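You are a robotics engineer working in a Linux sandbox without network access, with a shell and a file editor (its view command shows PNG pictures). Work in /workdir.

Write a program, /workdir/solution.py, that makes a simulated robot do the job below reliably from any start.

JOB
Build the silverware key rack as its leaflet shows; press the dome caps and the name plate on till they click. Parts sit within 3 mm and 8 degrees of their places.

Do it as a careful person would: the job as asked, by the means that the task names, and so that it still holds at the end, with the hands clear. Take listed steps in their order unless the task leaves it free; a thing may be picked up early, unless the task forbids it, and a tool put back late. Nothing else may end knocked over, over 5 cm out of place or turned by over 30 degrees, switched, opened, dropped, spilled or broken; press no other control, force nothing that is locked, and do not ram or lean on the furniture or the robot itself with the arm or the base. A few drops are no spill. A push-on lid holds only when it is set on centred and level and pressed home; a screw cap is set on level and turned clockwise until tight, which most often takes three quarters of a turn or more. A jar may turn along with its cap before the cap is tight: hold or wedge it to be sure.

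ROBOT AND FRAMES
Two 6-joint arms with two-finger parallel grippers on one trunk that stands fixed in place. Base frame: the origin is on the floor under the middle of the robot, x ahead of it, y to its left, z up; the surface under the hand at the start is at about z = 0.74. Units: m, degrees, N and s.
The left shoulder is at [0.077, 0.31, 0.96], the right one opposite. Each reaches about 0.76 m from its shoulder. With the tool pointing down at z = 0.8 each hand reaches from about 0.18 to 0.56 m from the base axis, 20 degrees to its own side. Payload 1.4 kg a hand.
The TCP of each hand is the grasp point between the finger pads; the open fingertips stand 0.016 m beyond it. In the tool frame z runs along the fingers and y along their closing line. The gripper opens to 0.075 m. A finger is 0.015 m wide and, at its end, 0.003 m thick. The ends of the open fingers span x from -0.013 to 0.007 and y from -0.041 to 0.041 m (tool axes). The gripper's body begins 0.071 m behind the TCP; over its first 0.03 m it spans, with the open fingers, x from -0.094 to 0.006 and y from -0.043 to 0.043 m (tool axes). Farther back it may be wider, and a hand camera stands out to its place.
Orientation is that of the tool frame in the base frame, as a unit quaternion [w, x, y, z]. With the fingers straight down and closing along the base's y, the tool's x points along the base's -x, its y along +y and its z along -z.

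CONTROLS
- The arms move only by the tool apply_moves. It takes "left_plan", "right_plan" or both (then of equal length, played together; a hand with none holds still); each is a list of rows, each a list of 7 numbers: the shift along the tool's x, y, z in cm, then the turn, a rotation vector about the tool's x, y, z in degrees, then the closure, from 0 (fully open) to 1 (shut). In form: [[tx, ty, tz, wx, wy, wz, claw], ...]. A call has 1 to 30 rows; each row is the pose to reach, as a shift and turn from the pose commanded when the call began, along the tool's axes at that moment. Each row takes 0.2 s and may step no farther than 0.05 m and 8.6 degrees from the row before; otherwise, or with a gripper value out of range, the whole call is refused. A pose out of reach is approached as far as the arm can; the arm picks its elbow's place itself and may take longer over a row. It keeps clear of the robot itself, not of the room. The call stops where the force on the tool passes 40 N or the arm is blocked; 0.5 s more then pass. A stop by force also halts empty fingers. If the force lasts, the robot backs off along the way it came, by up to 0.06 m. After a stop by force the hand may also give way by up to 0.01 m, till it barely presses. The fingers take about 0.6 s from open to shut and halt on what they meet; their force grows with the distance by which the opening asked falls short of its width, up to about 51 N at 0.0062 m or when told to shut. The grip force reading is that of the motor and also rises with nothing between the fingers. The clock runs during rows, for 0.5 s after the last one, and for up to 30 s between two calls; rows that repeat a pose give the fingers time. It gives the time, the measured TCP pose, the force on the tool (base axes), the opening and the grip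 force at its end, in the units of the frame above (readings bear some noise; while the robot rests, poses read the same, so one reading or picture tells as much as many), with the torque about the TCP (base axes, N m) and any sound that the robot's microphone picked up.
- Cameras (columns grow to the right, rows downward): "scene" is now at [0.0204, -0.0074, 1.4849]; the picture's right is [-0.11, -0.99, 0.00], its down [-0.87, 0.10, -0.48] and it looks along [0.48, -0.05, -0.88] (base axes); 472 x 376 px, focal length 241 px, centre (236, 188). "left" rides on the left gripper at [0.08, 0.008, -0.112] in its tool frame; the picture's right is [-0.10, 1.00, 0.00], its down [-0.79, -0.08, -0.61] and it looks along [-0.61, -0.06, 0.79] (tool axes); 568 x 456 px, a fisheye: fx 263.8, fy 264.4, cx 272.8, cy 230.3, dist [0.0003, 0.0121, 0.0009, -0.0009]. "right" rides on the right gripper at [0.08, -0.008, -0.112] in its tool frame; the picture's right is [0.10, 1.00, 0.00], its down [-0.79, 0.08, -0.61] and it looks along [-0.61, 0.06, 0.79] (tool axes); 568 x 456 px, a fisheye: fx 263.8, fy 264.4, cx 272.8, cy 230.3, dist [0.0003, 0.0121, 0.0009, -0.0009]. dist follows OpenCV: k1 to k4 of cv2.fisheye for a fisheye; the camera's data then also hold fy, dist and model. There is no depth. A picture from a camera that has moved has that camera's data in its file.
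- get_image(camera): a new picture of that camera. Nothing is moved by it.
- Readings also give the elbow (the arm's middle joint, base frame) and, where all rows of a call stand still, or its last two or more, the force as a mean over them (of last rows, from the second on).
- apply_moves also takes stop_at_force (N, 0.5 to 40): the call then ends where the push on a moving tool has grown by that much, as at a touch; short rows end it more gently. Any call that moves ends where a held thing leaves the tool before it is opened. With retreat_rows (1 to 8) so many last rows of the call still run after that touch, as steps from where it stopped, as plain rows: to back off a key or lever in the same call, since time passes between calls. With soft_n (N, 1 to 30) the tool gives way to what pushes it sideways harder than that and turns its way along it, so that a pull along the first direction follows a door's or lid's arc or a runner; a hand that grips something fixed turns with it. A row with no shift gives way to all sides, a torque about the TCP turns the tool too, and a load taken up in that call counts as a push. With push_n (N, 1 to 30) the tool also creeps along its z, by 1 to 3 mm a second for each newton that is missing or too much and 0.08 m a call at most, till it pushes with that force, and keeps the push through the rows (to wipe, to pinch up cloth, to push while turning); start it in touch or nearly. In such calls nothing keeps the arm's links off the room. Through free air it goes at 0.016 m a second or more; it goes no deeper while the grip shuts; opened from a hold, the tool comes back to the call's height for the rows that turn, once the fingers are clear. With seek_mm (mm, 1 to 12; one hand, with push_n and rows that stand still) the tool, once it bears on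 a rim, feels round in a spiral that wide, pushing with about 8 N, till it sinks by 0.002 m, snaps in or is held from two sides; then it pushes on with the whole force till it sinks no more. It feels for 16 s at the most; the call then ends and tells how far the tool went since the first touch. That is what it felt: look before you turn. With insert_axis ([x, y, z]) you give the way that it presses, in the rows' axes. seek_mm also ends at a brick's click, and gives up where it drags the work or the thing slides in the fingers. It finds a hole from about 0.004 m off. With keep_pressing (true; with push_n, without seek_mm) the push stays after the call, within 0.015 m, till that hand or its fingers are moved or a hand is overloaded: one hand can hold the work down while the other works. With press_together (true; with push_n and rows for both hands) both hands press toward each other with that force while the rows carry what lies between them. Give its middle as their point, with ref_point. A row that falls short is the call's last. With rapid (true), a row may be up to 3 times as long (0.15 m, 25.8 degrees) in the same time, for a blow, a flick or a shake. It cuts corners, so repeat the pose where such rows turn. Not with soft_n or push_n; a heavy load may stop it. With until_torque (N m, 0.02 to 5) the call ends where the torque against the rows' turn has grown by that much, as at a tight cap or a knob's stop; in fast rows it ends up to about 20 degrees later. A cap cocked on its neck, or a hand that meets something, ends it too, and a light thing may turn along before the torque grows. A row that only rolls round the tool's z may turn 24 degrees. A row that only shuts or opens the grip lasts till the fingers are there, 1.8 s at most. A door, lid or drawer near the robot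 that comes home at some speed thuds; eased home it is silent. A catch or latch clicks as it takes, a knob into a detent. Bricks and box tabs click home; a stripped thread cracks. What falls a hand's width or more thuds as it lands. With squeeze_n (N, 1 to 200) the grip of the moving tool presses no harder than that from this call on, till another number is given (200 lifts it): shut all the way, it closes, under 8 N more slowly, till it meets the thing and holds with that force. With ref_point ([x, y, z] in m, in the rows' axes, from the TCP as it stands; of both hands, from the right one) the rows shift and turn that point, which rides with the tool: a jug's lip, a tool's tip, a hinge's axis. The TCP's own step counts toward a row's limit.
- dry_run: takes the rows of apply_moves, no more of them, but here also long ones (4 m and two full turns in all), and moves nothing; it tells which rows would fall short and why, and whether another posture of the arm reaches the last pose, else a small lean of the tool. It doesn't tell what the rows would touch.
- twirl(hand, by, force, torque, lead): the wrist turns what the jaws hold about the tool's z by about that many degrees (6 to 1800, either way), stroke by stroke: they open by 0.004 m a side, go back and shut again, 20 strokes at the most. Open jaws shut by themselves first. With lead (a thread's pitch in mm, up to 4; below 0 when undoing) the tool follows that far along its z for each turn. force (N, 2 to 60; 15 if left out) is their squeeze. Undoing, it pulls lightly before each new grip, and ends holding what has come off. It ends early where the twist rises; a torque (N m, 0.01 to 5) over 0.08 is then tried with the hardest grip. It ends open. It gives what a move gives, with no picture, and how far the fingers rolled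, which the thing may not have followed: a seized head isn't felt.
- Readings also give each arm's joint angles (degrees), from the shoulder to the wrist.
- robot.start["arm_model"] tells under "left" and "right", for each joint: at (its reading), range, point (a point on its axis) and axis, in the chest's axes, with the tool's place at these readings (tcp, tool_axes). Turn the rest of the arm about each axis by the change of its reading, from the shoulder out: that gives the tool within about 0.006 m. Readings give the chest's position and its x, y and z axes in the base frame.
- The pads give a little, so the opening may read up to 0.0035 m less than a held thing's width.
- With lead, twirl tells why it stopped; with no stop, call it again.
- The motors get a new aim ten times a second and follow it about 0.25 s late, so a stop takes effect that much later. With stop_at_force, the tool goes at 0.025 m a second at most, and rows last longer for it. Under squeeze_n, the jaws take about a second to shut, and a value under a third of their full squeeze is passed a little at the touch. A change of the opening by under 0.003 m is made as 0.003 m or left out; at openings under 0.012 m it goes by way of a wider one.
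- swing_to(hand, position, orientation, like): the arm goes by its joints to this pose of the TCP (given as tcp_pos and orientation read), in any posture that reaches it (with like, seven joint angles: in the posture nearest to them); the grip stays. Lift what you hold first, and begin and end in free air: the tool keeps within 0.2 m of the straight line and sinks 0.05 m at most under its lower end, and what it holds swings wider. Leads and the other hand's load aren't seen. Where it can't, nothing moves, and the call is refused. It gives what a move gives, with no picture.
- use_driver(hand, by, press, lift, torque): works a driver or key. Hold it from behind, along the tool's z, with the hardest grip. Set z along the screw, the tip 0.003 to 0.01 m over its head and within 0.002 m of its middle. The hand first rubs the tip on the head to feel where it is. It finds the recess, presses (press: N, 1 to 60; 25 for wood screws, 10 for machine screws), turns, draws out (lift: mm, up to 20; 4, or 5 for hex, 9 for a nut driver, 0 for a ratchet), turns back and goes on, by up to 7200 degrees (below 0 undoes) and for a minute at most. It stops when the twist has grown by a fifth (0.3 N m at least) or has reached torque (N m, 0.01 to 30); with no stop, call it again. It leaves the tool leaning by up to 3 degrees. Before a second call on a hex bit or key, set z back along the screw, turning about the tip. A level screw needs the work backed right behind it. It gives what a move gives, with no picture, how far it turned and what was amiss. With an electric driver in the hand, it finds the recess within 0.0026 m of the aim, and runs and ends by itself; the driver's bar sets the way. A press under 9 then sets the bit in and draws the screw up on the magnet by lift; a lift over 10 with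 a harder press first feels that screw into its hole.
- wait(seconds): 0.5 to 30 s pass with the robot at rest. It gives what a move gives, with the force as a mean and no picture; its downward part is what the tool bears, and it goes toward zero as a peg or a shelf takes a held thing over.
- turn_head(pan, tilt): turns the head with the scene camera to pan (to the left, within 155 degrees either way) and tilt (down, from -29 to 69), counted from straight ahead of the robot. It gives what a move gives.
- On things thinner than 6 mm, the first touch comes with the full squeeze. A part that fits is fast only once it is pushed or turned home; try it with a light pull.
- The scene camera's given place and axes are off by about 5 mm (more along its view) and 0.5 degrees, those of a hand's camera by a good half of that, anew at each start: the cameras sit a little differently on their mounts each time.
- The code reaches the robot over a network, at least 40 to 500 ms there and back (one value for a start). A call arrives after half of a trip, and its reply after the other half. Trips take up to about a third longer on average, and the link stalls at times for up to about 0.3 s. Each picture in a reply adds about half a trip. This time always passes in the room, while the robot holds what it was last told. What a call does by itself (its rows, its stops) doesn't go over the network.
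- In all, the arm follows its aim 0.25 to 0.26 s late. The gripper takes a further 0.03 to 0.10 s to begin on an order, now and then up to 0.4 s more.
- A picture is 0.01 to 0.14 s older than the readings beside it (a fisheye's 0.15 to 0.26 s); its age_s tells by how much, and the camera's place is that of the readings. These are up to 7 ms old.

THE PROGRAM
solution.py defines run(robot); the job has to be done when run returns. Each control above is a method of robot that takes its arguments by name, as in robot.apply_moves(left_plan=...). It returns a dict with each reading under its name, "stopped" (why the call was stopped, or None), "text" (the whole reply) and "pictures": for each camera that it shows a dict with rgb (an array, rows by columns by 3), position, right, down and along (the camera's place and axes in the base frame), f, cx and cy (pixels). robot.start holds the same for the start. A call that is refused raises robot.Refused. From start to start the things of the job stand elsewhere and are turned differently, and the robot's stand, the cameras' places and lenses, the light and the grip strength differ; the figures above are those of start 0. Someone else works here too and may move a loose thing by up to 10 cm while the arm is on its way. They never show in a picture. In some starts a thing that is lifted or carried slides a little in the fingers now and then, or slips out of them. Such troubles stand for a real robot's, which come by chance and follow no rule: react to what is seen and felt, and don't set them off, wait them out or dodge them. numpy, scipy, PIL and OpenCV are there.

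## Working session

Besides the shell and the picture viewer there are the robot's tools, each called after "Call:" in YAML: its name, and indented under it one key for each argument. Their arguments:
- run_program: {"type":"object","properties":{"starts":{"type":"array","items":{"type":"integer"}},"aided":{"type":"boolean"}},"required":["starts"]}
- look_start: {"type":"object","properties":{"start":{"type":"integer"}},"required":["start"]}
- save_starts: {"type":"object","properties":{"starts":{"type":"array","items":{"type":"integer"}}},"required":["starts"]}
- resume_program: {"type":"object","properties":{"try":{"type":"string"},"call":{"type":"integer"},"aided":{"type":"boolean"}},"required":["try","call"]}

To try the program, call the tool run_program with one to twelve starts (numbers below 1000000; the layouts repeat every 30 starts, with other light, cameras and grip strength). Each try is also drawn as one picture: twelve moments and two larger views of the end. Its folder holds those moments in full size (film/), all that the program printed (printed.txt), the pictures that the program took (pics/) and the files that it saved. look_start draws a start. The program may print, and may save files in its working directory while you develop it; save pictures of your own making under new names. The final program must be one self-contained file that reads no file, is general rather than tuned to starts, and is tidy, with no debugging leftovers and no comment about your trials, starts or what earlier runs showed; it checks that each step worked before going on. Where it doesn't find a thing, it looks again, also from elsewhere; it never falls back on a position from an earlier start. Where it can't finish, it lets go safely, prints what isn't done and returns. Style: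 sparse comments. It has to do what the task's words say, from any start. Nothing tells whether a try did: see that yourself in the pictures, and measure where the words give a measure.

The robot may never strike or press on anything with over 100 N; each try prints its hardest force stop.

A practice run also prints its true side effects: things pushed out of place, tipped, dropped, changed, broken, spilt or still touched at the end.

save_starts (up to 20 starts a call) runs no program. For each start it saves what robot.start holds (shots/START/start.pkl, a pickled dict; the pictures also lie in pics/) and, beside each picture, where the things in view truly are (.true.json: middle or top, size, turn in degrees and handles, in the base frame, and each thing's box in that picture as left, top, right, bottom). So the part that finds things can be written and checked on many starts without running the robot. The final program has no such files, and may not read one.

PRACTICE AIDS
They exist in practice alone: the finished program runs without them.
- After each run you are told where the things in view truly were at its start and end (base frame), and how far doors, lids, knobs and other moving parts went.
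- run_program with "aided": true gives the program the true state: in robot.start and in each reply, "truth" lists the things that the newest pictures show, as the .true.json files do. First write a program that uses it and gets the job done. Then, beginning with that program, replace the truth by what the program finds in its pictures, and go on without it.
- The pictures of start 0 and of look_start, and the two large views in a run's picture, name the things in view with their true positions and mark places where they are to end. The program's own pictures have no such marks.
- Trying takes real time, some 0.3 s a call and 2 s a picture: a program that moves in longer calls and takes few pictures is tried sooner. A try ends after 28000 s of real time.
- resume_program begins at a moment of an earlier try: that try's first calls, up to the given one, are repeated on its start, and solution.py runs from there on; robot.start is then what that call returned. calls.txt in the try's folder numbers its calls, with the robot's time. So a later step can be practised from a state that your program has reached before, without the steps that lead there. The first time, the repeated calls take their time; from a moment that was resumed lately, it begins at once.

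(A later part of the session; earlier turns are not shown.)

```bash
cd /workdir; cat src/e_see.py src/f_plan.py
```

```text
# ---------------------------------------------------------------- finding parts

LEVEL = [5 * MM] * 3 + [1e-3, 1e-3, 0.1]


class Part:
    def __init__(self, shape, T, match=0, weakest=0):
        self.shape, self.T, self.match = shape, T, match
        self.score = match + (weakest - match) * (0.3 if shape is CAP or tilt(T) < 45 * DEG else 0.7)

    @property
    def body(self):
        return apply(self.T, self.shape.body)

    @property
    def middle(self):
        return apply(self.T, self.shape.body.mean(0))


def measure(shape, T, view, reach):
    """Looks for a part's outline: edge points, pixels per metre, offsets and clarity."""
    points, tangents = shape.edges(apply(inv(T), view.eye))
    points = apply(T, points)
    shown = view.sees(points)
    if shown.sum() < 6:
        return points[:0], points[:0], np.zeros(0), np.zeros(0)
    uv, normal, slope = view.lines(points[shown], tangents[shown] @ T[:3, :3].T)
    if shape is CAP:
        offset, clear = view.step_edges(view.metal, uv, normal, reach, 0.2, 2)
        bore = shape.sections(apply(inv(T), points[shown])) == 3
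        if bore.any():
            offset[bore], clear[bore] = view.step_edges(-view.light, uv[bore], normal[bore], reach, 0.15, 2)
    else:
        offset, clear = view.any_edges(uv, normal, reach)
        rim = shape.sections(apply(inv(T), points[shown])) == 0
        if shape is PLATE and rim.any():
            offset[rim], clear[rim] = view.step_edges(view.brass, uv[rim], normal[rim], reach, 0.12, 2)
    return points[shown], slope, offset, clear


def fit(shape, T, views, doubt, reaches=(5, 4, 3, 2, 2), floor=None, about=None):
    """Fits a part's outline to pictures, starting from pose T.

    `doubt` is how far it may be from there, in shift and in turn about its middle or a given point of it.
    With `floor`, its lowest point rests on the heights that this function gives.
    Glare widens an outline, so that is fitted along with the pose.
    """
    pivot = pose(shape.body.mean(0) if about is None else about)
    start = now = T @ pivot
    information = np.diag(np.r_[np.repeat(doubt, 6 // len(doubt)), 0.02 if shape is CAP else 0.5] ** -2.0)
    for reach in reaches:
        T = now @ inv(pivot)
        points, slope, offset, clear = [np.concatenate(part) for part in
                                        zip(*[measure(shape, T, view, reach) for view in views])]
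        glare = shape.sections(apply(inv(T), points)) == 0
        H = np.c_[slope, np.cross(points - now[:3, 3], slope), glare]
        fixed, pull = information.copy(), information @ np.r_[gap(start, now), 0]
        if floor:
            body = apply(T, shape.body)
            height = body[:, 2] - floor(body)
            row = np.r_[Z, np.cross(body[height.argmin()] - now[:3, 3], Z), 0]
            fixed += np.outer(row, row) / (0.7 * MM) ** 2
            pull -= row * height.min() / (0.7 * MM) ** 2
        step, scale = np.zeros(7), reach / 3
        for _ in range(3):
            weighted = H.T * clear / (1 + ((offset - H @ step) / scale) ** 2) / (1.5 * scale) ** 2
            step = np.linalg.solve(fixed + weighted @ H, pull + weighted @ offset)
        now = nudge(now, step[:6])
    T = now @ inv(pivot)
    return Part(shape, T, *rate(shape, T, views))


def agreement(shape, T, view, field, poses):
    """How well each outline point of a part near T lies on an edge, for several poses; also its weight."""
    points, tangents = shape.edges(apply(inv(T), view.eye))
    uv, ahead = [view.project(p @ poses[:, :3, :3].transpose(0, 2, 1) + poses[:, None, :3, 3])
                 for p in (points, points + 1e-4 * tangents)]
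    angle = 2 * np.arctan2(*(ahead - uv).transpose(2, 0, 1)[::-1])
    on_edge = -(view.sample(field, uv) * np.dstack([np.cos(angle), np.sin(angle)])).sum(-1)
    uv0 = view.project(apply(T, points))
    crowd = np.exp(-((uv0[:, None] - uv0) ** 2).sum(-1) / 2.5 ** 2).sum(1)
    return on_edge, (view.sample(view.free, uv) > 0.9) / crowd, shape.sections(points)


def rate(shape, T, views):
    """How well the pictures bear out a part's outline, from 0 to 1: in all, and where they do so least."""
    hits, total = np.zeros(3), np.zeros(3)
    for view in views:
        on_edge, weight, section = agreement(shape, T, view, view.grain, T[None])
        hits += np.bincount(section % 3, (on_edge * weight)[0], 3)
        total += np.bincount(section % 3, weight[0], 3)
    return hits.sum() / (total.sum() + 5), (hits / (total + 3)).min()


def refine(part, views, floor):
    """Fits a flat part again from the tilts that suit the pictures best, and from lying level."""
    shape, pivot = part.shape, pose(part.shape.PIVOT)
    at = part.T @ pivot
    angles = np.arange(-27, 28, 3) * DEG
    poses = np.array([at @ pose(w=w) @ inv(pivot) for w in grid(angles, angles, [0]).reshape(-1, 3)])
    score = 0
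    for view in views:
        on_edge, weight, _ = agreement(shape, part.T, view, blur(view.grain, 1.5), poses)
        score += (on_edge * weight).sum(1).reshape(len(angles), -1)
    starts = [poses[i * len(angles) + j] for i, j in peaks(score, 3, 2)]
    found = [part] + [fit(shape, T, views, (5 * MM, 0.08), floor=floor) for T in starts]
    best = max(found, key=lambda part: part.score)
    if tilt(best.T) < 30 * DEG:
        T = pose(apply(best.T, shape.PIVOT), Z * heading(best.T[:3, 0])) @ inv(pivot)
        level = fit(shape, T, views, LEVEL, floor=floor)
        if level.score > best.score - 0.04:
            return level
    return best


def peaks(score, count, apart):
    """Indices of the highest separate values of a map."""
    score, out = score.copy(), []
    for _ in range(count):
        at = np.unravel_index(score.argmax(), score.shape)
        out.append(at)
        cv2.circle(score, (int(at[1]), int(at[0])), apart, -9, -1)
    return out


def outline_guesses(shape, rests, view, clean, centre, radius, floor, cache, count=4):
    """Slides the level edges of a part, lying each way, over the picture laid out on level planes."""
    cell, rise, margin = 2 * MM, 4 * MM, 36
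    half = int(radius / cell)
    size = 2 * half + 1

    def response(level, direction):
        if level not in cache:
            span = np.arange(-2 * (half + margin), 2 * (half + margin) + 1) * cell / 2
            uv = view.project(grid(centre[0] + span, centre[1] + span, [TABLE + level * rise])[:, :, 0])
            field = edge_field(blur(view.sample(view.rgb, uv), 0.6), 0.03) * view.sample(clean, uv)[..., None]
            cache[level] = blur(field, 1.2)[::2, ::2]
        if (level, direction) not in cache:
            angle = direction * np.pi / 6
            cache[level, direction] = cache[level] @ np.float32([np.cos(angle), -np.sin(angle)])
        return cache[level, direction]

    best, which, poses = np.full((size, size), -9, np.float32), np.zeros((size, size), int), []
    for rest in rests:
        rest = rest @ pose(-shape.body.mean(0))
        rest[2, 3] += floor - apply(rest, shape.body)[:, 2].min()
        points, tangents = shape.edges(apply(inv(rest), Z * 2))
        points, tangents = apply(rest, points), tangents @ rest[:3, :3].T
        level = np.abs(tangents[:, 2]) < 0.55
        level &= ~np.triu(norm(points[:, None, :2] - points[:, :2], axis=-1) < 1.5 * MM, 1).any(1)
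        for yaw in np.arange(0, 360, 5) * DEG:
            spin = turn(Z, yaw)
            cells = np.round((apply(spin, points[level]) - TABLE * Z) / [cell, cell, rise]).astype(int)
            directions = np.round((heading(tangents[level].T) + yaw) / np.pi * 12).astype(int) % 12
            score = np.zeros_like(best)
            for (i, j, k), direction in zip((cells + [margin, margin, 0]).tolist(), directions.tolist()):
                score += response(k, direction)[i:i + size, j:j + size]
            score /= level.sum() + 10
            which[score > best] = len(poses)
            best = np.maximum(best, score)
            poses.append(spin @ rest)
    return [pose((*(centre[:2] + (np.array(at) - half) * cell), 0)) @ poses[which[at]]
            for at in peaks(best, count, 10) if best[at] > 0.08]


def cap_guesses(view, centre, radius, floor, count=8):
    """Round spots of a cap's size that are yellower than what lies around them."""
    span = np.arange(-radius - 0.02, radius + 0.02, MM)
    spots = grid(centre[0] + span, centre[1] + span, [floor + 7 * MM])[:, :, 0]
    uv = view.project(spots)
    reach = norm(grid(*[np.arange(-16, 17)] * 2), axis=-1)
    brass = cv2.morphologyEx(view.sample(view.metal, uv), cv2.MORPH_TOPHAT, np.uint8(reach < 16))
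    inside, around = (reach > 3) & (reach < 8.5), (reach > 12.5) & (reach < 16)
    score = cv2.filter2D(np.minimum(brass, 0.5) * view.sample(view.free, uv), -1,
                         np.float32(inside / inside.sum() - around / around.sum()))
    return [spots[at] for at in peaks(score, count, 12) if score[at] > 0.17]


def plate_guesses(view, centre, radius):
    """Strips of brass of the plate's size, at the heights at which it may lie."""
    cell = 2 * MM
    span = np.arange(-radius - 0.06, radius + 0.06, cell)
    spots = grid(centre[0] + span, centre[1] + span, [TABLE + 0.014])[:, :, 0]
    uv = view.project(spots)
    brass = view.sample(view.brass, uv) * view.sample(view.free, uv)
    offsets = grid(*[np.arange(-36, 37) * cell] * 2)
    yaws, scores = np.arange(0, 180, 3) * DEG, []
    for yaw in yaws:
        out = (np.abs(offsets @ turn(Z, yaw)[:2, :2]) - [56 * MM, 11 * MM]).max(-1)
        body, rim = out < 0, (out > 2 * MM) & (out < 10 * MM)
        scores.append(cv2.filter2D(brass, -1, np.float32(body / body.sum() - rim / rim.sum())))
    best = np.max(scores, axis=0)
    return [pose(spots[at] + (view.eye - spots[at]) * lift / (view.eye[2] - spots[at][2]),
                 Z * (yaws[np.argmax([score[at] for score in scores])] + spin)) @ pose(-PLATE.PIVOT)
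            for at in peaks(best, 2, 30) if best[at] > 0.1 for lift in (-8 * MM, 2 * MM, 12 * MM) for spin in (0, np.pi)]


def bore_contrast(poses, view):
    """How much darker a cap's bore is than the even face around it, for several poses."""
    rings = np.vstack([arc(r * MM, r * MM, 0, 360, 12)[0] for r in (2.2, 5.5, 7)])
    uv = view.project(rings @ poses[:, :3, :3].transpose(0, 2, 1) + poses[:, None, :3, 3])
    light = view.sample(view.light, uv)
    low, high = np.percentile(light[:, 12:], [15, 85], axis=1)
    shows = (unit(poses[:, :3, 3] - view.eye) * poses[:, :3, 2]).sum(1) > 0.25
    shows &= view.sample(view.free, uv).min(1) > 0.5
    return shows * (low - np.percentile(light[:, :12], 35, axis=1) - 0.5 * (high - low) - 0.05)


def fit_cap(middle, views, floor):
    """Fits a cap near a point: upright, tipped, or turned so that its bore shows."""
    def lying(yaw, angle):
        return pose(middle, Z * yaw * DEG) @ turn(X, angle * DEG) @ pose(-CAP.PIVOT)

    found = [fit(CAP, lying(0, 0), views, (8 * MM, 0.01), (6, 4, 3, 2), floor)]
    middle = apply(found[0].T, CAP.PIVOT)
    starts = [lying(yaw, angle) for angle in (30, 90) for yaw in range(0, 360, 45)]
    turned = [lying(yaw, angle) for angle in (90, 150) for yaw in range(0, 360, 30)] + [lying(0, 180)]
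    for view in views:
        facing = [T for T in turned if unit(middle - view.eye) @ T[:3, 2] > 0.3]
        poses = np.array([nudge(T, d) for T in facing for d in grid(*[np.arange(-4, 5) * MM] * 2, [0]).reshape(-1, 3)])
        contrast = bore_contrast(poses, view).reshape(len(facing), -1)
        starts += [poses[i * 81 + row.argmax()] for i, row in enumerate(contrast) if row.max() > 0.1]
    found += [fit(CAP, T, views, (3 * MM, 0.12), (3, 3, 2), floor) for T in starts]
    bores = np.array([bore_contrast(np.array([part.T for part in found]), view) for view in views])
    bores = np.clip(bores, -0.2, 0.2).sum(0) / np.maximum((bores != 0).sum(0), 1)
    return found[np.argmax([part.match - 0.05 * (part is not found[0]) for part in found] + bores)]


def distinct(parts, least):
    """The best of each group of overlapping finds."""
    out = []
    for part in sorted(parts, key=lambda part: -part.score):
        if part.score > least and not any(same(part, other) for other in out):
            out.append(part)
    return out


def same(part, other):
    """Whether a find is just another part that is already known, or a piece of the plate."""
    if other.shape is PLATE and part.shape is CAP:
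        return bool(np.all(np.abs(apply(inv(other.T), part.middle)[:2]) < [58 * MM, 13 * MM]))
    apart = (12 if part.shape is CAP else 20) * MM
    return type(part.shape) is type(other.shape) and norm(part.middle - other.middle) < apart


def detect_caps(world, views, centre, radius):
    spots = [Part(CAP, pose(p - CAP.PIVOT), 1, 1)
             for view in views for p in cap_guesses(view, centre, radius, TABLE + 4 * MM)]
    return distinct([fit_cap(spot.middle, views, world.support) for spot in distinct(spots, 0)], 0.42)


def detect_plate(world, views, centre, radius):
    found = []
    for view in views:
        for T in plate_guesses(view, centre, radius):
            found.append(fit(PLATE, fit(PLATE, T, [view], LEVEL).T, views, LEVEL))
    return [refine(part, views, None) for part in distinct(found, 0.3)[:1]]


def detect_hooks(world, views, centre, radius):
    rough, floor = [], world.support
    for view in views:
        cache, clean = {}, view.free.copy()
        for name in world.known:
            T = world.slab(name)
            outline = view.project(apply(T, slab_edges(name, apply(inv(T), view.eye))[0]))
            cv2.polylines(clean, [np.int32(outline.round())], True, 0, 5)
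        for shape in (FORK, SPOON):
            for rests in shape.rests():
                for T in outline_guesses(shape, rests, view, clean, centre, radius, TABLE + 4 * MM, cache):
                    ray = view.eye - apply(T, shape.PIVOT)
                    rough += [fit(shape, nudge(T, ray * lift / ray[2]), [view], (6 * MM, 0.12), floor=floor)
                              for lift in (4 * MM, -4 * MM)]
    found = []
    for shape in (FORK, SPOON):
        for part in distinct([part for part in rough if part.shape is shape], 0.2)[:8]:
            found.append(refine(fit(shape, part.T, views, (5 * MM, 0.1), floor=floor), views, floor))
    return distinct(found, 0.4)


def detect(world, views, shape, centre, radius):
    """The parts that the pictures show around a point: caps, the plate, or hooks of both kinds."""
    finder = detect_caps if shape is CAP else detect_plate if shape is PLATE else detect_hooks
    return finder(world, views, centre, radius)


# ---------------------------------------------------------------- planning

class Planner:
    """Chooses grasps and places that the arm reaches without touching anything else."""
    BACKWARD, FORWARD = -35 * DEG, 45 * DEG

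    def __init__(self, world, arm, obstacles):
        self.world, self.arm, self.obstacles = world, arm, obstacles

    def reaches(self, T, rise=25 * MM):
        return all(self.arm.solve(nudge(T, Z * h), 3 * DEG) is not None for h in (rise, 0))

    def headroom(self, T, opening):
        points = apply(T, hand_points(opening))
        return (points[:, 2] - self.world.support(points, 2 * MM)).min()

    def room(self, T, opening, width):
        if self.headroom(T, opening) < -0.5 * MM:
            return -1
        return hand_clearance(T, self.obstacles, opening, width)

    def in_sight(self, T):
        """How far the obstacles stay from the line between camera and fingertips."""
        line = apply(T, PAD + np.linspace(0.15, 0.6, 10)[:, None] * (EYE - PAD))
        return norm(self.obstacles[:, None] - line, axis=-1).min()

    def over(self, shape, seat, held):
        """The best tool pose that has a part, held so, on its seat; None if there is none."""
        width = shape.holds()[0][2]
        spins = np.arange(0, 360, 15) * DEG if shape is CAP else [0]
        poses = [seat @ turn(Z, spin) @ inv(held) for spin in spins]
        if shape is CAP:
            rooms = [min(self.room(T, width + 8 * MM, width), self.in_sight(T) - 5 * MM) for T in poses]
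            poses = [poses[i] for i in np.argsort(rooms)[::-1] if rooms[i] > MM]
        return next((T for T in poses if self.reaches(T)), None)

    def exact_grasp(self, part, seat):
        """A grasp of a level part with which it can go straight to its seat."""
        shape = part.shape
        ring = part.middle + arc(12 * MM, 12 * MM, 0, 360, 8)[0]
        if tilt(part.T) > 4 * DEG or shape is CAP and np.ptp(self.world.support(ring, 0)) > 0:
            return None
        toward = self.arm.chain.points[0] - part.middle
        for pitch in shape.PITCHES * DEG:
            options = []
            for point, line, width, opening in shape.holds()[:None if shape is CAP else 1]:
                for side in (1,) if isinstance(shape, Hook) else (1, -1):
                    grip = tool_pose(point + shape.LIFT * Z, heading(side * line) + np.pi / 2)
                    grip = grip @ turn(Y, -pitch) @ pose(-PAD)
                    T = part.T @ grip
                    room = self.room(T, opening, width)
                    options.append((min(room, 6 * MM) + MM * (T[:3, 0] @ unit(toward)), room, grip, opening))
            for _, room, grip, opening in sorted(options, key=lambda option: -option[0]):
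                if room > 2 * MM and self.reaches(part.T @ grip) and self.over(shape, seat, inv(grip)) is not None:
                    return grip, opening
        return None

    def fingertips(self, point):
        """A pose with the shut fingertips on a point."""
        out = heading(point - self.arm.chain.points[0])
        for lean in np.arange(0, 25, 4) * DEG:
            poses = [tool_pose(point + 8 * MM * Z, out + np.pi + swing, lean * np.array([np.sin(out), -np.cos(out), 0]))
                     @ pose(-PAD) for swing in np.array([0, 30, -30, 60, -60, 90, -90]) * DEG]
            for T in poses:
                if self.room(T, 0, 0) > 3 * MM and self.reaches(T) and self.reaches(nudge(T, -0.06 * Z)):
                    return T
        raise Trouble('a part cannot be pressed')

    def righting(self, up):
        """The pitch that brings a held part most upright, given its top in tool axes, and the tilt left."""
        wanted = np.arctan2(-up[0], -up[2])
        pitch = np.clip(wanted, self.BACKWARD, self.FORWARD)
        return wanted - pitch, max(abs(wanted - pitch), abs(np.arcsin(up[1])) - 20 * DEG)

    def any_grasp(self, part):
        """The grasp from which a part can be set down most upright."""
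        options = []
        pitches, rolls = np.arange(-35, 46, 5) * DEG, np.array([0, 8, -8, 15, -15, 22, -22]) * DEG
        for rank, (point, line, width, opening) in enumerate(part.shape.holds()):
            for y in np.outer([1, -1], part.T[:3, :3] @ line):
                base = pose(apply(part.T, point))
                z = unit(y * y[2] - Z)
                base[:3, :3] = np.array([np.cross(y, z), y, z]).T
                for roll, pitch in itertools.product(rolls, pitches):
                    T = base @ turn(Y, -pitch) @ turn(X, roll) @ pose(-PAD)
                    if abs(T[2, 1]) < 0.42:
                        left = self.righting(T[:3, :3].T @ part.T[:3, 2])[1]
                        cost = (2 * max(left - 8 * DEG, 0) + abs(roll) + abs(T[2, 1]) + 0.4 * abs(pitch)
                                + (part.shape is not CAP) * rank)
                        options += [(cost + 40 * lift, nudge(T, Z * lift), width, opening)
                                    for lift in np.array([2, 4, 6]) * MM]
        options.sort(key=lambda option: option[0])
        for least in (4 * MM, 1.5 * MM):
            for cost, T, width, opening in options:
                if least > 2 * MM and cost > options[0][0] + 0.8:
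                    break
                if (self.room(T, opening, width) > least and self.reaches(T, 15 * MM)
                        and hand_clearance(T, part.body, opening, opening) > 2 * MM):
                    return inv(part.T) @ T, opening
        raise Trouble(f'no way to grasp the {part.shape.name}')

    def put_down(self, held, seat):
        """A tool pose that sets a held part on free table, better placed for fitting than it was."""
        shape, up = held.shape, held.T[:3, 2]
        lacking = self.righting(up)[0]
        shoulder = self.arm.chain.points[0]
        spots = [np.array([x, shoulder[1] + y, TABLE]) for x in (0.33, 0.29, 0.37) for y in (0, -0.04, 0.04, -0.08, 0.08)]
        for ease, spot in itertools.product(np.array([0, 5, 12]) * DEG, spots):
            options = []
            for yaw in np.arange(0, 360, 15) * DEG:
                upright = Rotation.align_vectors([Z], [up])[0].as_rotvec()
                T = turn(Z, yaw) @ pose(w=upright) @ turn(Y, lacking + ease * np.sign(lacking))
                body = apply(T @ held.T, shape.body)
                T = nudge(T, spot - [*body[:, :2].mean(0), body[:, 2].min()] + 1.5 * MM * Z)
                T = nudge(T, Z * max(0, 0.5 * MM - self.headroom(T, self.arm.opening + 12 * MM)))
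                body = apply(T @ held.T, shape.body)
                if (norm(body[::4, None, :2] - self.obstacles[::3, :2], axis=-1).min() > 25 * MM
                        and self.world.support(body, 25 * MM).max() == TABLE
                        and self.room(T, 45 * MM, 0) > 8 * MM and self.reaches(T)):
                    across = abs(T[:3, 0] @ unit((shoulder - spot) * [1, 1, 0]))
                    options.append((across if abs(lacking) > 30 * DEG else abs(self.arm.solve(T)[5]), T))
            for _, T in sorted(options, key=lambda option: option[0]):
                if seat is None or abs(lacking) > 30 * DEG or self.exact_grasp(Part(shape, level(T @ held.T, shape)), seat):
                    return T
        raise Trouble('no free place on the table')


def level(T, shape):
    """How a part that is let go nearly upright comes to lie on the table."""
    T = pose(apply(T, shape.PIVOT), Z * heading(T[:3, 0])) @ pose(-shape.PIVOT)
    T[2, 3] = TABLE
    return T


def flat(place):
    return pose((place[0], place[1], TABLE + SLABS['plank'][2]), Z * place[2])


def plank_route(start, goal, obstacles):
    """Places (x, y, yaw) through which the plank can slide to the goal, turning where there is room."""
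    routes = []
    twist = wrap(goal[2] - start[2])
    for x, y, share, angle in itertools.product((0.32, 0.335), np.arange(-0.14, 0.2, 0.03), (0, 1),
                                                (twist, twist - 2 * np.pi * np.sign(twist))):
        stops = np.array([start, [x, y, start[2]], [x, y, start[2] + angle], [*goal[:2], start[2] + angle]])
        if share:
            stops = stops[[0, 3]]
        lengths = norm(np.diff(stops, axis=0) * [1, 1, 0.15], axis=1)
        route = np.vstack([np.linspace(a, b, int(d / 0.02) + 2)[1:] for a, b, d in zip(stops, stops[1:], lengths)])
        cost = lengths.sum()
        for place in route:
            T = flat(place)
            inside = (SLABS['plank'][:2] - np.abs(apply(inv(T), obstacles)[:, :2])).min(1).max()
            nearest = apply(T, np.c_[CORNERS * SLABS['plank'][:2], np.zeros(4)])[:, 0].min()
            cost += 3 * max(inside + 0.012, 0) + 10 * max(inside, 0) + 20 * max(0.16 - nearest, 0)
        routes.append((cost, route))
    return min(routes, key=lambda route: route[0])[1]


def plank_grasp(arms, start, route, plate_on):
    """The pinch across two pins, or the plate, that takes the plank farthest along a route: arm, grip, opening, places."""
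    pinches = [(stud - 18.4 * MM * Y, camera, 56 * MM, 3) for stud in STUDS for camera in (0, np.pi)]
    pinches += [(stud - 38 * MM * Y, camera, 30 * MM, 0) for stud in STUDS for camera in (np.pi / 2, -np.pi / 2)]
    if plate_on:
        pinches = [(PLATE_SEAT + x * MM * X, camera, 36 * MM, 0) for x in (-35, 0, 35) for camera in (0, np.pi)]
    options = []
    for arm, (point, camera, opening, firmness), pitch in itertools.product(arms, pinches, (0, 12, 24, 36, -12, -24)):
        grip = tool_pose(point + 8 * MM * Z, camera) @ turn(Y, -pitch * DEG) @ pose(-PAD)
        last, count = arm.solve(nudge(flat(start) @ grip, 0.02 * Z), 4 * DEG), 0
        for place in route if last is not None else ():
            q = arm.solve(nudge(flat(place) @ grip, 0.01 * Z), 4 * DEG)
            if q is None or np.abs(q - last).max() > 1:
                break
            last, count = q, count + 1
        if count:
            options.append((count + firmness - 20 * abs(point[0]) - abs(pitch) / 12, arm, grip, opening, route[:count]))
    if not options:
        raise Trouble('the plank is out of reach')
    return max(options, key=lambda option: option[0])[1:]
```

```bash
cd /workdir; cat src/g_job.py; cat exp/dbg.py exp/full.py build.py
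```

```text
# ---------------------------------------------------------------- the job

class Job:
    BENCH = np.array([0.285, 0.02, np.pi / 2])

    def __init__(self, robot):
        self.robot = robot
        self.world = World(robot)
        self.left, self.right = self.world.arms
        self.loose = []
        self.fitted = []
        self.rails = np.zeros((0, 3))
        self.bare = np.ones(len(PINS), bool)

    @property
    def plank(self):
        if 'plank' not in self.world.known:
            raise Trouble('the plank has moved')
        return self.world.slab('plank')

    def planner(self, arm, without=None):
        plank = self.world.slab('plank')
        points = [apply(plank, PINS[:, [0, 1, 3]]), self.rails]
        points += [apply(plank, part.body) for part in self.fitted]
        points += [part.body for part in self.loose if part is not without]
        return Planner(self.world, arm, np.vstack(points))

    # ------------------------------------------------------------ looking

    def look(self, arm):
        view = arm.picture()
        free = view.free.copy()
        if arm.held:
            view.hide(apply(arm.tool, arm.held.body), 5)
        view.found = self.world.match(arm, view)
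        view.free = free
        return view

    def look_at(self, arm, target, swing=0, distance=0.2):
        self.call(arm)
        if not arm.held and arm.closure:
            arm.closure = 0
        arm.travel(arm.gaze(target, swing * DEG, distance))
        return self.look(arm)

    def overview(self):
        """Finds with the head camera whichever slabs are not known."""
        for arm in self.world.arms:
            arm.park()
        self.robot.turn_head(pan=0, tilt=55)
        self.robot.wait(seconds=0.5)
        for name, place in find_slabs(View(self.robot.get_image(camera='scene')['pictures']['scene'])).items():
            if name not in self.world.known:
                self.world.put(name, place, 10 * MM, 2 * DEG)

    def call(self, arm):
        """Clears the other arm out of this one's way."""
        for other in self.world.arms:
            if other is not arm and other.tool[2, 3] < 0.97:
                other.park()

    def nearer(self, point):
        return self.left if point[1] > 0.02 else self.right

    def scan(self, shape, centre, close):
        """Looks at a place from two sides and notes the loose parts there that are of this shape's kind."""
        arm = self.nearer(centre)
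        swing, distance, radius = (40, 0.2, 0.07) if close else (25, 0.26, 0.2)
        views = [self.look_at(arm, centre, side * swing, distance) for side in (-1, 1)]
        plank = self.world.slab('plank')
        others = [Part(part.shape, plank @ part.T) for part in self.fitted]
        others += [part for part in self.loose if part.shape is PLATE and shape is CAP]
        found = [part for part in detect(self.world, views, shape, centre, radius)
                 if part.middle[0] < 0.66 and not any(same(part, other) for other in others)]
        self.loose = [part for part in self.loose if not any(same(part, new) for new in found)] + found
        if shape is PLATE and found and found[0].T[2, 3] > TABLE + 15 * MM:
            self.rails = apply(found[0].T, grid([-33, -27, 27, 33], np.arange(-20, 21, 5), [-1]).reshape(-1, 3) * MM)
        return found

    def places(self, shape):
        """Where to look for a part, the likeliest place first."""
        board = 'hook board' if isinstance(shape, Hook) else 'trim board'
        yield from [self.world.slab(board)[:3, 3] + 0.02 * X] * (board in self.world.known)
        side = 1 if isinstance(shape, Hook) else -1
        for x, y in ((0.33, 0.3), (0.33, 0), (0.52, 0.15), (0.52, 0.42), (0.52, -0.15), (0.33, -0.3), (0.52, -0.4)):
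            yield np.array([x, side * y, TABLE])

    def find(self, shape, near=None):
        """A loose part of this shape, freshly measured. A hook that isn't upright may be of either kind."""
        def suits(part):
            return part.shape is shape or type(part.shape) is type(shape) and tilt(part.T) > 45 * DEG

        places = self.places(shape)
        for _ in range(14):
            known = [part for part in self.loose if suits(part)]
            if known:
                guess = near if near in known else min(known, key=lambda part: tilt(part.T) - 2 * part.score)
                self.loose.remove(guess)
                found = [part for part in self.scan(shape, guess.middle, True) if suits(part)]
                if found:
                    return min(found, key=lambda part: norm(part.middle - guess.middle))
                self.scan(shape, guess.middle, False)
            elif (place := next(places, None)) is not None:
                self.scan(shape, place, False)
        raise Trouble(f'no {shape.name} is to be found')

    # ------------------------------------------------------------ the plank

    def find_plank(self, arm):
        """Looks at the plank and tells from its pins which way round it lies."""
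        world = self.world
        for swing in (0, 30, -30):
            if 'plank' not in world.known:
                world.pins[:] = False
                self.overview()
            if 'plank' in world.known:
                view = self.look_at(arm, self.plank[:3, 3], swing, 0.24)
            if 'plank' in world.known:
                pins = [apply(self.plank @ turn(Z, spin), PINS[:, [0, 1, 3]] * [1, 1, 0.5]) for spin in (0, np.pi)]
                shows = [view.sample(view.spots, view.project(p)) @ view.sees(p) / (view.sees(p).sum() + 1) for p in pins]
                if abs(shows[1] - shows[0]) > 0.05:
                    world.x[World.SLOT['plank']][2] += np.pi * np.argmax(shows)
                    world.pins[:] = self.bare
                    return
        raise Trouble('the plank is not to be found')

    def drag_plank(self):
        """Slides the plank as far toward the bench place as one grasp allows."""
        world = self.world
        start = world.x[World.SLOT['plank']].copy()
        boards = [apply(world.slab(name), slab_edges(name, Z, 0.01)[0]) for name in world.known - {'plank'}]
        route = plank_route(start, self.BENCH, np.vstack(boards + [part.body[::8] for part in self.loose] + [[X]]))
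        arm, grip, opening, route = plank_grasp(world.arms, start, route, world.plate_on)
        self.call(arm)
        arm.grip(opening)
        arm.travel(nudge(self.plank @ grip, 0.02 * Z))
        for height, within in ((3 * MM, 3 * MM), (0, 1.5 * MM)):
            self.look(arm)
            arm.settle(nudge(self.plank @ grip, height * Z), within)
        arm.grip(0)
        with contextlib.suppress(Trouble):
            arm.go(*[nudge(flat(place) @ grip, -3 * MM * Z) for place in route], step=0.025)
        T = arm.tool @ inv(grip)
        world.put('plank', [*T[:2, 3], heading(T[:3, 0])], 6 * MM, 5 * DEG)
        arm.grip(opening)
        arm.go(arm.raised(arm.tool, 0.04))
        arm.grip(0.075)
        return arm

    def bring_plank(self):
        """Slides the plank to where both hands reach every seat from straight above."""
        arm = self.right
        for _ in range(8):
            self.find_plank(arm)
            off = self.world.x[World.SLOT['plank']] - self.BENCH
            if norm(off[:2]) < 15 * MM and abs(wrap(off[2])) < 12 * DEG:
                return
            arm = self.drag_plank()
        raise Trouble('the plank could not be brought within reach')

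    # ------------------------------------------------------------ handling parts

    def in_hand(self, arm):
        """Measures again how the held part sits in the fingers. A hook may have swung in them."""
        view = self.look(arm)
        shape, T, camera = arm.held.shape, arm.held.T, view.T
        view.T = arm.mount
        loose = 0.01 if shape is CAP else 0.08
        doubt = (2 * MM, 0.7 * MM, 2 * MM, loose / 3, loose, loose / 3)
        swings = np.arange(-24, 49, 8) * DEG if isinstance(shape, Hook) else [0]
        found = [fit(shape, pose(PAD, Y * swing) @ pose(-PAD) @ T, [view], doubt, about=apply(inv(T), PAD))
                 for swing in swings]
        arm.held = max(found, key=lambda part: part.match)
        view.T = camera
        if arm.opening < 1.5 * MM:
            arm.held = None
            raise Trouble(f'the {shape.name} is not in the hand')
        return view

    def pick(self, arm, part, grip, opening):
        shape = part.shape
        arm.grip(opening)
        arm.travel(arm.raised(part.T @ grip, 25 * MM))
        doubt = [3 * MM, 3 * MM, 1.5 * MM, 0.005, 0.005, 0.03 * (shape is not CAP) + 0.001]
        seen = part
        for height, within in ((4 * MM, 3 * MM), (0, 1.2 * MM)):
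            seen = fit(shape, seen.T, [self.look(arm)], doubt)
            if seen.match < 0.3:
                raise Trouble(f'the {shape.name} has moved')
            arm.settle(nudge(seen.T @ grip, height * Z), within, 3)
        self.loose.remove(part)
        arm.grip(0)
        arm.held = Part(shape, inv(arm.tool) @ seen.T)
        arm.go(arm.raised(arm.tool, 30 * MM), step=0.02)
        self.in_hand(arm)

    def let_go(self, arm, wider=12 * MM):
        arm.grip(arm.opening + wider)
        arm.held = None
        arm.go(arm.raised(arm.tool, 40 * MM), step=0.02)

    def set_down(self, arm, seat):
        T = self.planner(arm).put_down(arm.held, seat)
        arm.travel(arm.raised(T, 25 * MM))
        self.look(arm)
        arm.settle(T, 3 * MM, 2)
        part = Part(arm.held.shape, arm.tool @ arm.held.T)
        self.loose.append(part)
        self.let_go(arm)
        return part

    def thread(self, arm, seat):
        """Lowers the held part onto its pins."""
        shape = arm.held.shape
        T = self.planner(arm).over(shape, self.plank @ seat, arm.held.T)
        if T is None:
            raise Trouble(f'the {shape.name} does not reach its seat')
        seat = inv(self.plank) @ T @ arm.held.T

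        def at(height):
            return self.plank @ pose(Z * height) @ seat @ inv(arm.held.T)

        def height():
            self.in_hand(arm)
            return (inv(self.plank) @ arm.tool @ arm.held.T)[2, 3] - seat[2, 3]

        arm.travel(at(shape.PEG + 15 * MM))
        height()
        for _ in range(4):
            arm.settle(at(shape.PEG + 4 * MM), 1.5 * MM, 2)
            height()
            for _ in range(3):
                arm.shake(at(shape.PEG - 3.5 * MM))
                if height() < shape.PEG - 2 * MM:
                    arm.shake(at(0))
                    return height()
        raise Trouble(f'the {shape.name} does not go onto its pins')

    def push(self, arm, T):
        """Pushes down from a pose, harder and harder, till something clicks."""
        clicked = False
        for depth in np.arange(12, 80, 8) * MM:
            reply = arm.go(nudge(T, -depth * Z), step=0.005)
            clicked = 'snap' in reply['text'] or 'click' in reply['text']
            if clicked or reply[arm.side + '_mean force'][2] > 29:
                break
        arm.go(nudge(T, -4 * MM * Z), step=0.01)
        return clicked

    def press(self, arm, part):
        """Presses a part that is on its pins home with the shut fingertips."""
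        point = part.T[:3, 3] + Z * part.shape.body[:, 2].max()
        grip = inv(self.plank) @ self.planner(arm).fingertips(apply(self.plank, point))
        arm.grip(0)
        arm.travel(nudge(self.plank @ grip, 20 * MM * Z))
        self.look(arm)
        arm.settle(nudge(self.plank @ grip, 5 * MM * Z), 1.5 * MM, 3)
        clicked = self.push(arm, self.plank @ grip)
        arm.go(arm.raised(arm.tool, 40 * MM), step=0.02)
        return clicked

    def sits(self, arm, part):
        """Whether pictures from two sides show a part on its seat."""
        seat = self.plank @ part.T
        views = [self.look_at(arm, seat[:3, 3], swing, 0.19) for swing in (-35, 35)]
        seat = self.plank @ part.T
        found = fit(part.shape, seat, views, (4 * MM, 0.01 if part.shape is CAP else 0.1))
        if part.shape is not CAP:
            found = refine(found, views, None)
        off = gap(found.T, seat)
        return found.match > 0.4 and norm(off[:2]) < 2.2 * MM and off[2] < 4 * MM and norm(off[3:]) < 4.5 * DEG

    def fetch(self, shape, seat):
        """Gets a part into a hand so that it can go onto its seat, turning it on the table if need be."""
        part = None
        for _ in range(6):
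            part = self.find(shape, part)
            arm = self.nearer(part.middle)
            planner = self.planner(arm, part)
            exact = part.shape is shape and planner.exact_grasp(part, self.plank @ seat)
            self.pick(arm, part, *(exact or planner.any_grasp(part)))
            if exact and self.planner(arm).over(shape, self.plank @ seat, arm.held.T) is not None:
                return arm
            part = self.set_down(arm, self.plank @ seat)
        raise Trouble(f'the {shape.name} could not be turned for fitting')

    def recover(self):
        """Frees the hands and makes sure of the plank."""
        for arm in self.world.arms:
            if arm.held or arm.tool[2, 3] < TABLE + 0.08:
                if not arm.held:
                    arm.grip(max(arm.opening, 30 * MM))
                arm.go(arm.raised(arm.tool, 40 * MM), step=0.02)
            if arm.held and arm.opening > 1.5 * MM:
                self.set_down(arm, None)
            arm.held = None
        self.bring_plank()

    def note_fitted(self, part):
        self.fitted.append(part)
        self.world.plate_on = True
        if not isinstance(part.shape, Hook):
            reach = part.shape.body[:, :2].max(0)
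            self.bare &= (np.abs(PINS[:, :2] - part.T[:2, 3]) > reach).any(1)
            self.world.pins[:] = self.bare

    def mount(self, shape, place):
        """Fits one part, trying again until it is seen, and if it clicks heard, to be home."""
        part = Part(shape, pose(place))
        for _ in range(8):
            try:
                arm = self.fetch(shape, part.T)
                self.thread(arm, part.T)
                home = isinstance(shape, Hook) or shape is CAP and self.push(arm, arm.tool)
                self.let_go(arm)
                if self.sits(arm, part) and (home or self.press(arm, part)):
                    return self.note_fitted(part)
                self.scan(shape, apply(self.plank, place), True)
            except Trouble as trouble:
                print(f'{shape.name}: {trouble}; trying again')
                self.recover()
        raise Trouble(f'a {shape.name} could not be fitted')

    def build(self):
        self.overview()
        for shape in (FORK, PLATE, CAP):
            self.scan(shape, next(self.places(shape)), False)
        self.bring_plank()
        for shape, place in STEPS:
            self.mount(shape, place)


STEPS = [(PLATE, PLATE_SEAT), (FORK, STUDS[1]), (FORK, STUDS[2]), (SPOON, STUDS[0]), (SPOON, STUDS[3]),
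         *[(CAP, stud + Hook.THICK * Z) for stud in STUDS[::-1]]]


def run(robot):
    job = Job(robot)
    try:
        job.build()
    except Trouble as trouble:
        print(f'Not finished: {trouble}.')
    for arm in job.world.arms:
        arm.park()
import pickle as _pk, os as _os, sys as _sys, time as _time
np.set_printoptions(suppress=True, precision=1, linewidth=200)
_log=open('log.txt','w',buffering=1);_print=print
def print(*a,**k): _print(*a,**k,file=_log)
class D:
    n=0; job=None; truth={}; views=[]; fits=[]
_vi=View.__init__
def _v(self,p): _vi(self,p);self.raw=p
View.__init__=_v
_look=Job.look
def _l(self,arm):
    v=_look(self,arm);D.n+=1;v.n=D.n;v.marks=[];w=self.world
    _pk.dump(dict(pic=dict(v.raw,rgb=cv2.imencode('.png',v.raw['rgb'])[1]),T=v.T,free=np.packbits(v.free>0),x=w.x,P=w.P,known=w.known,pins=w.pins,tool=arm.tool,mount=arm.mount,side=arm.side,q=arm.q,opening=arm.opening,truth=D.truth,held=arm.held and (arm.held.shape.name,arm.held.T)),open(f'v{D.n:03d}.pkl','wb'))
    print(f'[v{D.n} t{arm.reply["clock"]:.0f}]',*[f'{k[0]}{a}/{b}' for k,(a,b) in v.found.items() if a<.8*b or k=='plank'],*(['o%.1f'%(arm.opening*1e3)] if arm.held else []),end=' ')
    return v
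Job.look=_l
def mark(v,p):
    v.marks.append((apply(p.T,p.shape.edges(apply(inv(p.T),v.eye))[0]),(0,90,255)));_pk.dump(v.marks,open(f'm{v.n:03d}.pkl','wb'))
_detect=detect
def detect(world,views,*a):
    F=_detect(world,views,*a)
    for p in F:
        for v in views: mark(v,p)
    print('  detect',[(p.shape.name,(p.middle*1e3).round().tolist(),int(tilt(p.T)/DEG),round(float(p.score),2)) for p in F])
    return F
class Rob:
    def __init__(s,r): s.r=r;s.start=r.start;s.Refused=r.Refused
    def __getattr__(s,n):
        def f(**k):
            g=getattr(s.r,n)(**k)
            if g.get('truth'): D.truth=g['truth']
            if g.get('stopped'): print('  STOPPED',n,g['stopped'])
            for l in g.get('text','').split('\n'):
                if any(x in l.lower() for x in ('sound','click','heard','thud')): print('  TEXT',l[:200])
            return g
        return f
def truth(key):
    P=[t for t in D.truth if 'plank' in t['name']]
    for t in D.truth:
        if key in t['name'] and 'board' not in t['name']:
            s=''
            if P and 'plank' not in key:
                T=pose((*P[0]['centre'][:2],0.75),Z*P[0]['yaw']*DEG);p=apply(inv(T),t['centre'])*1e3
                if abs(p[0])>150 or abs(p[1])>110: continue
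                s=f"rel {p} {wrap((t['yaw']-P[0]['yaw'])*DEG)/DEG:.0f}"
            print('  TRUE',t['name'],t['centre'],t['yaw'],t.get('tilt'),t.get('foot_top_z'),s)
_inh=Job.in_hand
def _ih(self,arm):
    try: view=_inh(self,arm);return view
    except Trouble: view=None;raise
    finally:
        h=arm.held
        if h and view:
            mark(view,Part(h.shape,arm.tool@h.T));g=inv(h.T)
            m=inv(self.world.slab('plank'))@arm.tool@h.T
            print('  held pad',apply(g,PAD)*1e3,'up',h.T[:2,2]/DEG,'m %.2f'%h.match,*(('on plank',m[:3,3]*1e3,rotvec(m)/DEG) if norm(m[:3,3])<.13 else ()))
Job.in_hand=_ih
def wrapm(cls,name):
    f=getattr(cls,name)
    def g(self,*a,**k):
        print('>',name,*[x.side for x in a if isinstance(x,Arm)]);r=f(self,*a,**k)
        if isinstance(r,(bool,np.bool_)): print('  =',r)
        return r
    setattr(cls,name,g)
for n in ('thread','press','push','sits','recover','pick','set_down','drag_plank','overview','let_go'): wrapm(Job,n)
def save_state(j,name,**k):
    w=j.world
    _pk.dump(dict(x=w.x,P=w.P,known=w.known,pins=w.pins,start={k:j.robot.start[k] for k in ('arm_model','chest position')},loose=[(p.shape.name,p.T) for p in j.loose],fitted=[(p.shape.name,p.T) for p in j.fitted],rails=j.rails,bare=j.bare,plate_on=w.plate_on,
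      arms=[dict({k:v for k,v in a.__dict__.items() if k in ('trim','closure','mount','shadows','aim','seen_at')},held=a.held and (a.held.shape.name,a.held.T)) for a in w.arms],extra=k),open(name+'.pkl','wb'))
    print('STATE',name,'clock',max(a.reply['clock'] for a in w.arms))
SH={s.name:s for s in (FORK,SPOON,PLATE,CAP)}
def load_state(robot,path):
    S=_pk.load(open(path,'rb'));r=Rob(robot);r.start=dict(robot.wait(seconds=0.5),**S['start']);j=Job(r);w=j.world
    w.x[:]=S['x'];w.P=S['P'];w.known=S['known'];w.pins=S['pins'];j.rails=S['rails'];j.bare=S.get('bare',j.bare);w.plate_on=S.get('plate_on',False)
    j.loose=[Part(SH[n],T) for n,T in S['loose']];j.fitted=[Part(SH[n],T) for n,T in S['fitted']]
    for a,d in zip(w.arms,S['arms']):
        h=d.pop('held');a.__dict__.update(d);a.held=h and Part(SH[h[0]],h[1])
    return j,S['extra']

_st=Arm.settle
def _s(self,T,*a,**k):
    t=self.reply['clock'];r=_st(self,T,*a,**k);m=gap(self.tool,T);print('settle',m[:3]*1e3,end=' ');return r
Arm.settle=_s
def extra(r): return [l for l in r['text'].split('\n') if not l.startswith(('left_','right_','chest','head','clock')) and 'joints allow' not in l]
def est(j,arm,seat,key):
    j.in_hand(arm);truth(key)
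    m=gap(inv(j.plank)@arm.tool@arm.held.T,seat);print('  EST',m[:3]*1e3,m[3:]/DEG);return m
import traceback as _tb
_run=run;_mount=Job.mount
def _m(self,shape,place):
    print('\n=== MOUNT',shape.name,place*1e3);D.job=self;save_state(self,f'st{len(self.fitted)}');_mount(self,shape,place);truth({'plate':'plate','cap':'cap'}.get(shape.name,shape.name))
Job.mount=_m
def run(robot):
    t=_time.time()
    try: _run(Rob(robot))
    except Exception: print(_tb.format_exc());_print(_tb.format_exc()[-500:])
    L=open('log.txt').read()
    _print('fitted',D.job and len(D.job.fitted),'views',D.n,'picks',L.count('> pick'),'snaps',L.count('heard: snap'),'real %.0fs'%(_time.time()-t))
    for l in L.split('\n'):
        if 'trying again' in l or 'Not fin' in l or 'thud' in l: _print(l[l.rfind(']')+1:][-110:])
import sys,glob
parts=[f for f in sorted(glob.glob('/workdir/src/[a-y]_*.py'))]
src=''.join(open(f).read() for f in parts)
open('/workdir/dev/sol.py','w').write(src)
if len(sys.argv)>1:
    if sys.argv[1]!='final': src+='\n\n'+open('/workdir/exp/dbg.py').read()+'\n'+open(f'/workdir/exp/{sys.argv[1]}.py').read()
    open('/workdir/solution.py','w').write(src)
```

```bash
cd /workdir; ls runs; ls runs/025_start7 | grep -v '^[vm][0-9]' ; awk '/=== MOUNT cap/{f=1} f' runs/025_start7/log.txt | cut -c1-260 | head -70
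```

```text
003_start4
004_start0
005_start10
005_start4
006_start1
006_start3
007_start1
007_start3
008_start1
008_start3
009_start34
009_start49
010_start52
011_start34
011_start36
011_start38
011_start41
011_start48
011_start49
011_start52
011_start53
011_start57
011_start59
012_start0
013_start0
014_start0
015_start0
016_start0
017_start0
018_start0
019_start0
020_start0
021_start0
022_start0
023_start0
024_start0
025_start1
025_start7
026_start1
026_start7
calls.txt
film
film.png
log.txt
pics
printed.txt
solution.py
st0.pkl
st1.pkl
st2.pkl
st3.pkl
st4.pkl
st5.pkl
=== MOUNT cap [105.   -6.    2.3]
STATE st5 clock 1273.5
[v172 t1282] [v173 t1286] p66/66   detect [('cap', [485.0, -254.0, 758.0], 0, 0.82)]
> pick right
[v174 t1292] settle [-0.6 -0.6 -3.4] [v175 t1300] settle [ 0.4 -0.1 -0.3] [v176 t1311] o16.3   held pad [ 0.5 -0.  10.4] up [ 0. -0.] m 0.44
> thread right
[v177 t1319] p80/97 o16.3   held pad [ 0.   0.  11.4] up [ 0.1 -0. ] m 0.39 on plank [102.4  -8.   16.8] [ 0.6 -0.4 14.8]
settle [-0.2  1.4 -4.1] [v178 t1327] p77/92 o16.3   held pad [ 0.1  0.  10.5] up [ 0.1 -0. ] m 0.57 on plank [103.4  -4.    6.2] [ 0.9  0.1 14.9]
[v179 t1332] p75/89 o16.3   held pad [ 0.1  0.1 10.4] up [ 0.1 -0. ] m 0.52 on plank [108.9  -7.1   6.4] [-0.3 -0.7 15. ]
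[v180 t1337] p79/90 o16.3   held pad [ 0.3  0.1 10.7] up [ 0.1 -0. ] m 0.28 on plank [111.2  -8.6  12. ] [-0.8 -1.3 15.1]
cap: a place is out of reach; trying again
> recover
> set_down right
[v181 t1345] p57/63 o16.3 settle [-1.1  0.2 -0.9] > let_go right
[v182 t1361] p151/161 [v183 t1366] [v184 t1371] p120/132   detect [('cap', [469.0, -146.0, 749.0], 0, 0.74)]
> pick right
[v185 t1376] p70/70 settle [-0.6 -0.8 -3.4] [v186 t1381] p46/46 settle [ 0.9 -0.3  0.1] [v187 t1389] p78/78 o16.6   held pad [ 0.3 -1.3 12.3] up [-0.   0.1] m 0.53
> thread right
[v188 t1394] p86/94 o16.3   held pad [ 0.2 -1.8 13.4] up [-0.   0.1] m 0.25 on plank [106.8  -2.5  15.6] [  1.   -0.3 -74.3]
cap: a place is out of reach; trying again
> recover
> set_down right
[v189 t1401] p41/42 o16.3 settle [-0.9  0.7 -1.5] > let_go right
[v190 t1414] p153/161 [v191 t1419] [v192 t1424] p27/27   detect [('cap', [422.0, -360.0, 749.0], 0, 0.75), ('cap', [493.0, -370.0, 749.0], 0, 0.73)]
> pick right
[v193 t1432] settle [-0.6 -0.5 -1.5] [v194 t1440] settle [-0.8  0.1  2.6] [v195 t1455] o16.8   held pad [-0.2 -0.2 12.7] up [ 0. -0.] m 0.52
> set_down right
[v196 t1460] o16.8 settle [-1.  -1.  -2.9] > let_go right
[v197 t1474] [v198 t1478] p56/58   detect [('cap', [327.0, -341.0, 749.0], 0, 0.8), ('cap', [328.0, -299.0, 749.0], 0, 0.79), ('cap', [327.0, -381.0, 750.0], 0, 0.78), ('cap', [422.0, -361.0, 749.0], 0, 0.66)]
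> pick right
[v199 t1484] settle [ 1.1 -0.8 -1.8] [v200 t1489] settle [0.6 0.3 0.1] [v201 t1505] o16.6   held pad [ 0.2 -0.3 11.2] up [0.1 0. ] m 0.44
> thread right
[v202 t1511] p69/95 o16.6   held pad [ 0.  -0.  11.9] up [0.2 0. ] m 0.46 on plank [104.4  -9.5  12.5] [ 0.7 -0.3 44.3]
settle [ 0.6  0.4 -7. ] [v203 t1520] p68/92 o16.6   held pad [-0.2  0.2 11.5] up [0.2 0. ] m 0.53 on plank [105.7  -8.2   5. ] [ 0.6 -0.2 44.9]
[v204 t1524] p66/91 o16.6   held pad [-0.2  0.3 11.5] up [0.2 0. ] m 0.49 on plank [107.9  -8.8   5. ] [-0.4 -0.3 45.1]
[v205 t1528] p62/90 o16.6   held pad [-0.4 -0.  12. ] up [0.2 0. ] m 0.47 on plank [110.1  -7.9   4.6] [-0.7 -0.6 45.2]
> push right
  = False
> let_go right
> sits right
[v206 t1567] p104/111 [v207 t1572] p93/98   = False
[v208 t1581] p117/128 [v209 t1585] p179/187   detect [('cap', [311.0, 140.0, 762.0], 20, 0.62)]
[v210 t1594] [v211 t1598] p75/76   detect [('cap', [328.0, -300.0, 750.0], 0, 0.79), ('cap', [327.0, -341.0, 750.0], 0, 0.75), ('cap', [422.0, -361.0, 750.0], 0, 0.58)]
> pick right
[v212 t1605] p36/38 settle [-1.   0.1 -1.4] [v213 t1614] p19/19 settle [-0.4  0.7  1.1] [v214 t1622] p42/44 o16.6   held pad [-0.9  0.5 11.2] up [ 0.5 -0.2] m 0.50
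> set_down right
cap: no free place on the table; trying again
> recover
> set_down right
[v215 t1658] o16.3 settle [ 0.8 -1.3 -1. ] > let_go right
[v216 t1671] p152/160 [v217 t1676] p11/12 [v218 t1680] p57/57   detect [('cap', [328.0, -299.0, 749.0], 0, 0.77), ('cap', [331.0, -340.0, 749.0], 0, 0.73), ('cap', [422.0, -361.0, 749.0], 0, 0.69)]
> pick right
[v219 t1687] p66/69 settle [ 0.7 -0.3 -1.2] [v220 t1692] p39/40 settle [0.3 0.  0.6] [v221 t1699] p81/83 o16.8   held pad [-0.8 -0.1 10.8] up [ 0.3 -0. ] m 0.46
> set_down right
cap: no free place on the table; trying again
> recover
> set_down right
[v222 t1734] p85/89 o16.8 settle [-1.4 -0.3 -2. ] > let_go right
[v223 t1747] p152/161 [v224 t1752] [v225 t1756] p76/77   detect [('cap', [328.0, -260.0, 749.0], 0, 0.79), ('cap', [331.0, -340.0, 749.0], 0, 0.77), ('cap', [422.0, -360.0, 749.0], 0, 0.56)]
> pick right
[v226 t1763] p53/53 settle [-1.2  0.9 -1.4] [v227 t1768] p31/31 settle [-1.6 -0.2  0.7] [v228 t1783] p61/62 o16.8   held pad [-1.7 -0.4 11.1] up [0.3 0. ] m 0.55
> set_down right
cap: no free place on the table; trying again
> recover
> set_down right
[v229 t1818] p39/41 o16.8 settle [ 1.2  0.6 -1.8] > let_go right
[v230 t1831] p152/160 [v231 t1836] p36/39 [v232 t1840] p61/62   detect [('cap', [331.0, -338.0, 749.0], 0, 0.77), ('cap', [327.0, -260.0, 749.0], 0, 0.74), ('cap', [422.0, -361.0, 749.0], 0, 0.67)]
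> pick right
[v233 t1847] p90/92 settle [ 0.1  1.6 -1.4] [v234 t1852] p59/59 settle [-0.2  0.6  0.9] [v235 t1860] p98/102 o16.8   held pad [-0.1 -0.  10.5] up [0.4 0.2] m 0.49
> set_down right
```

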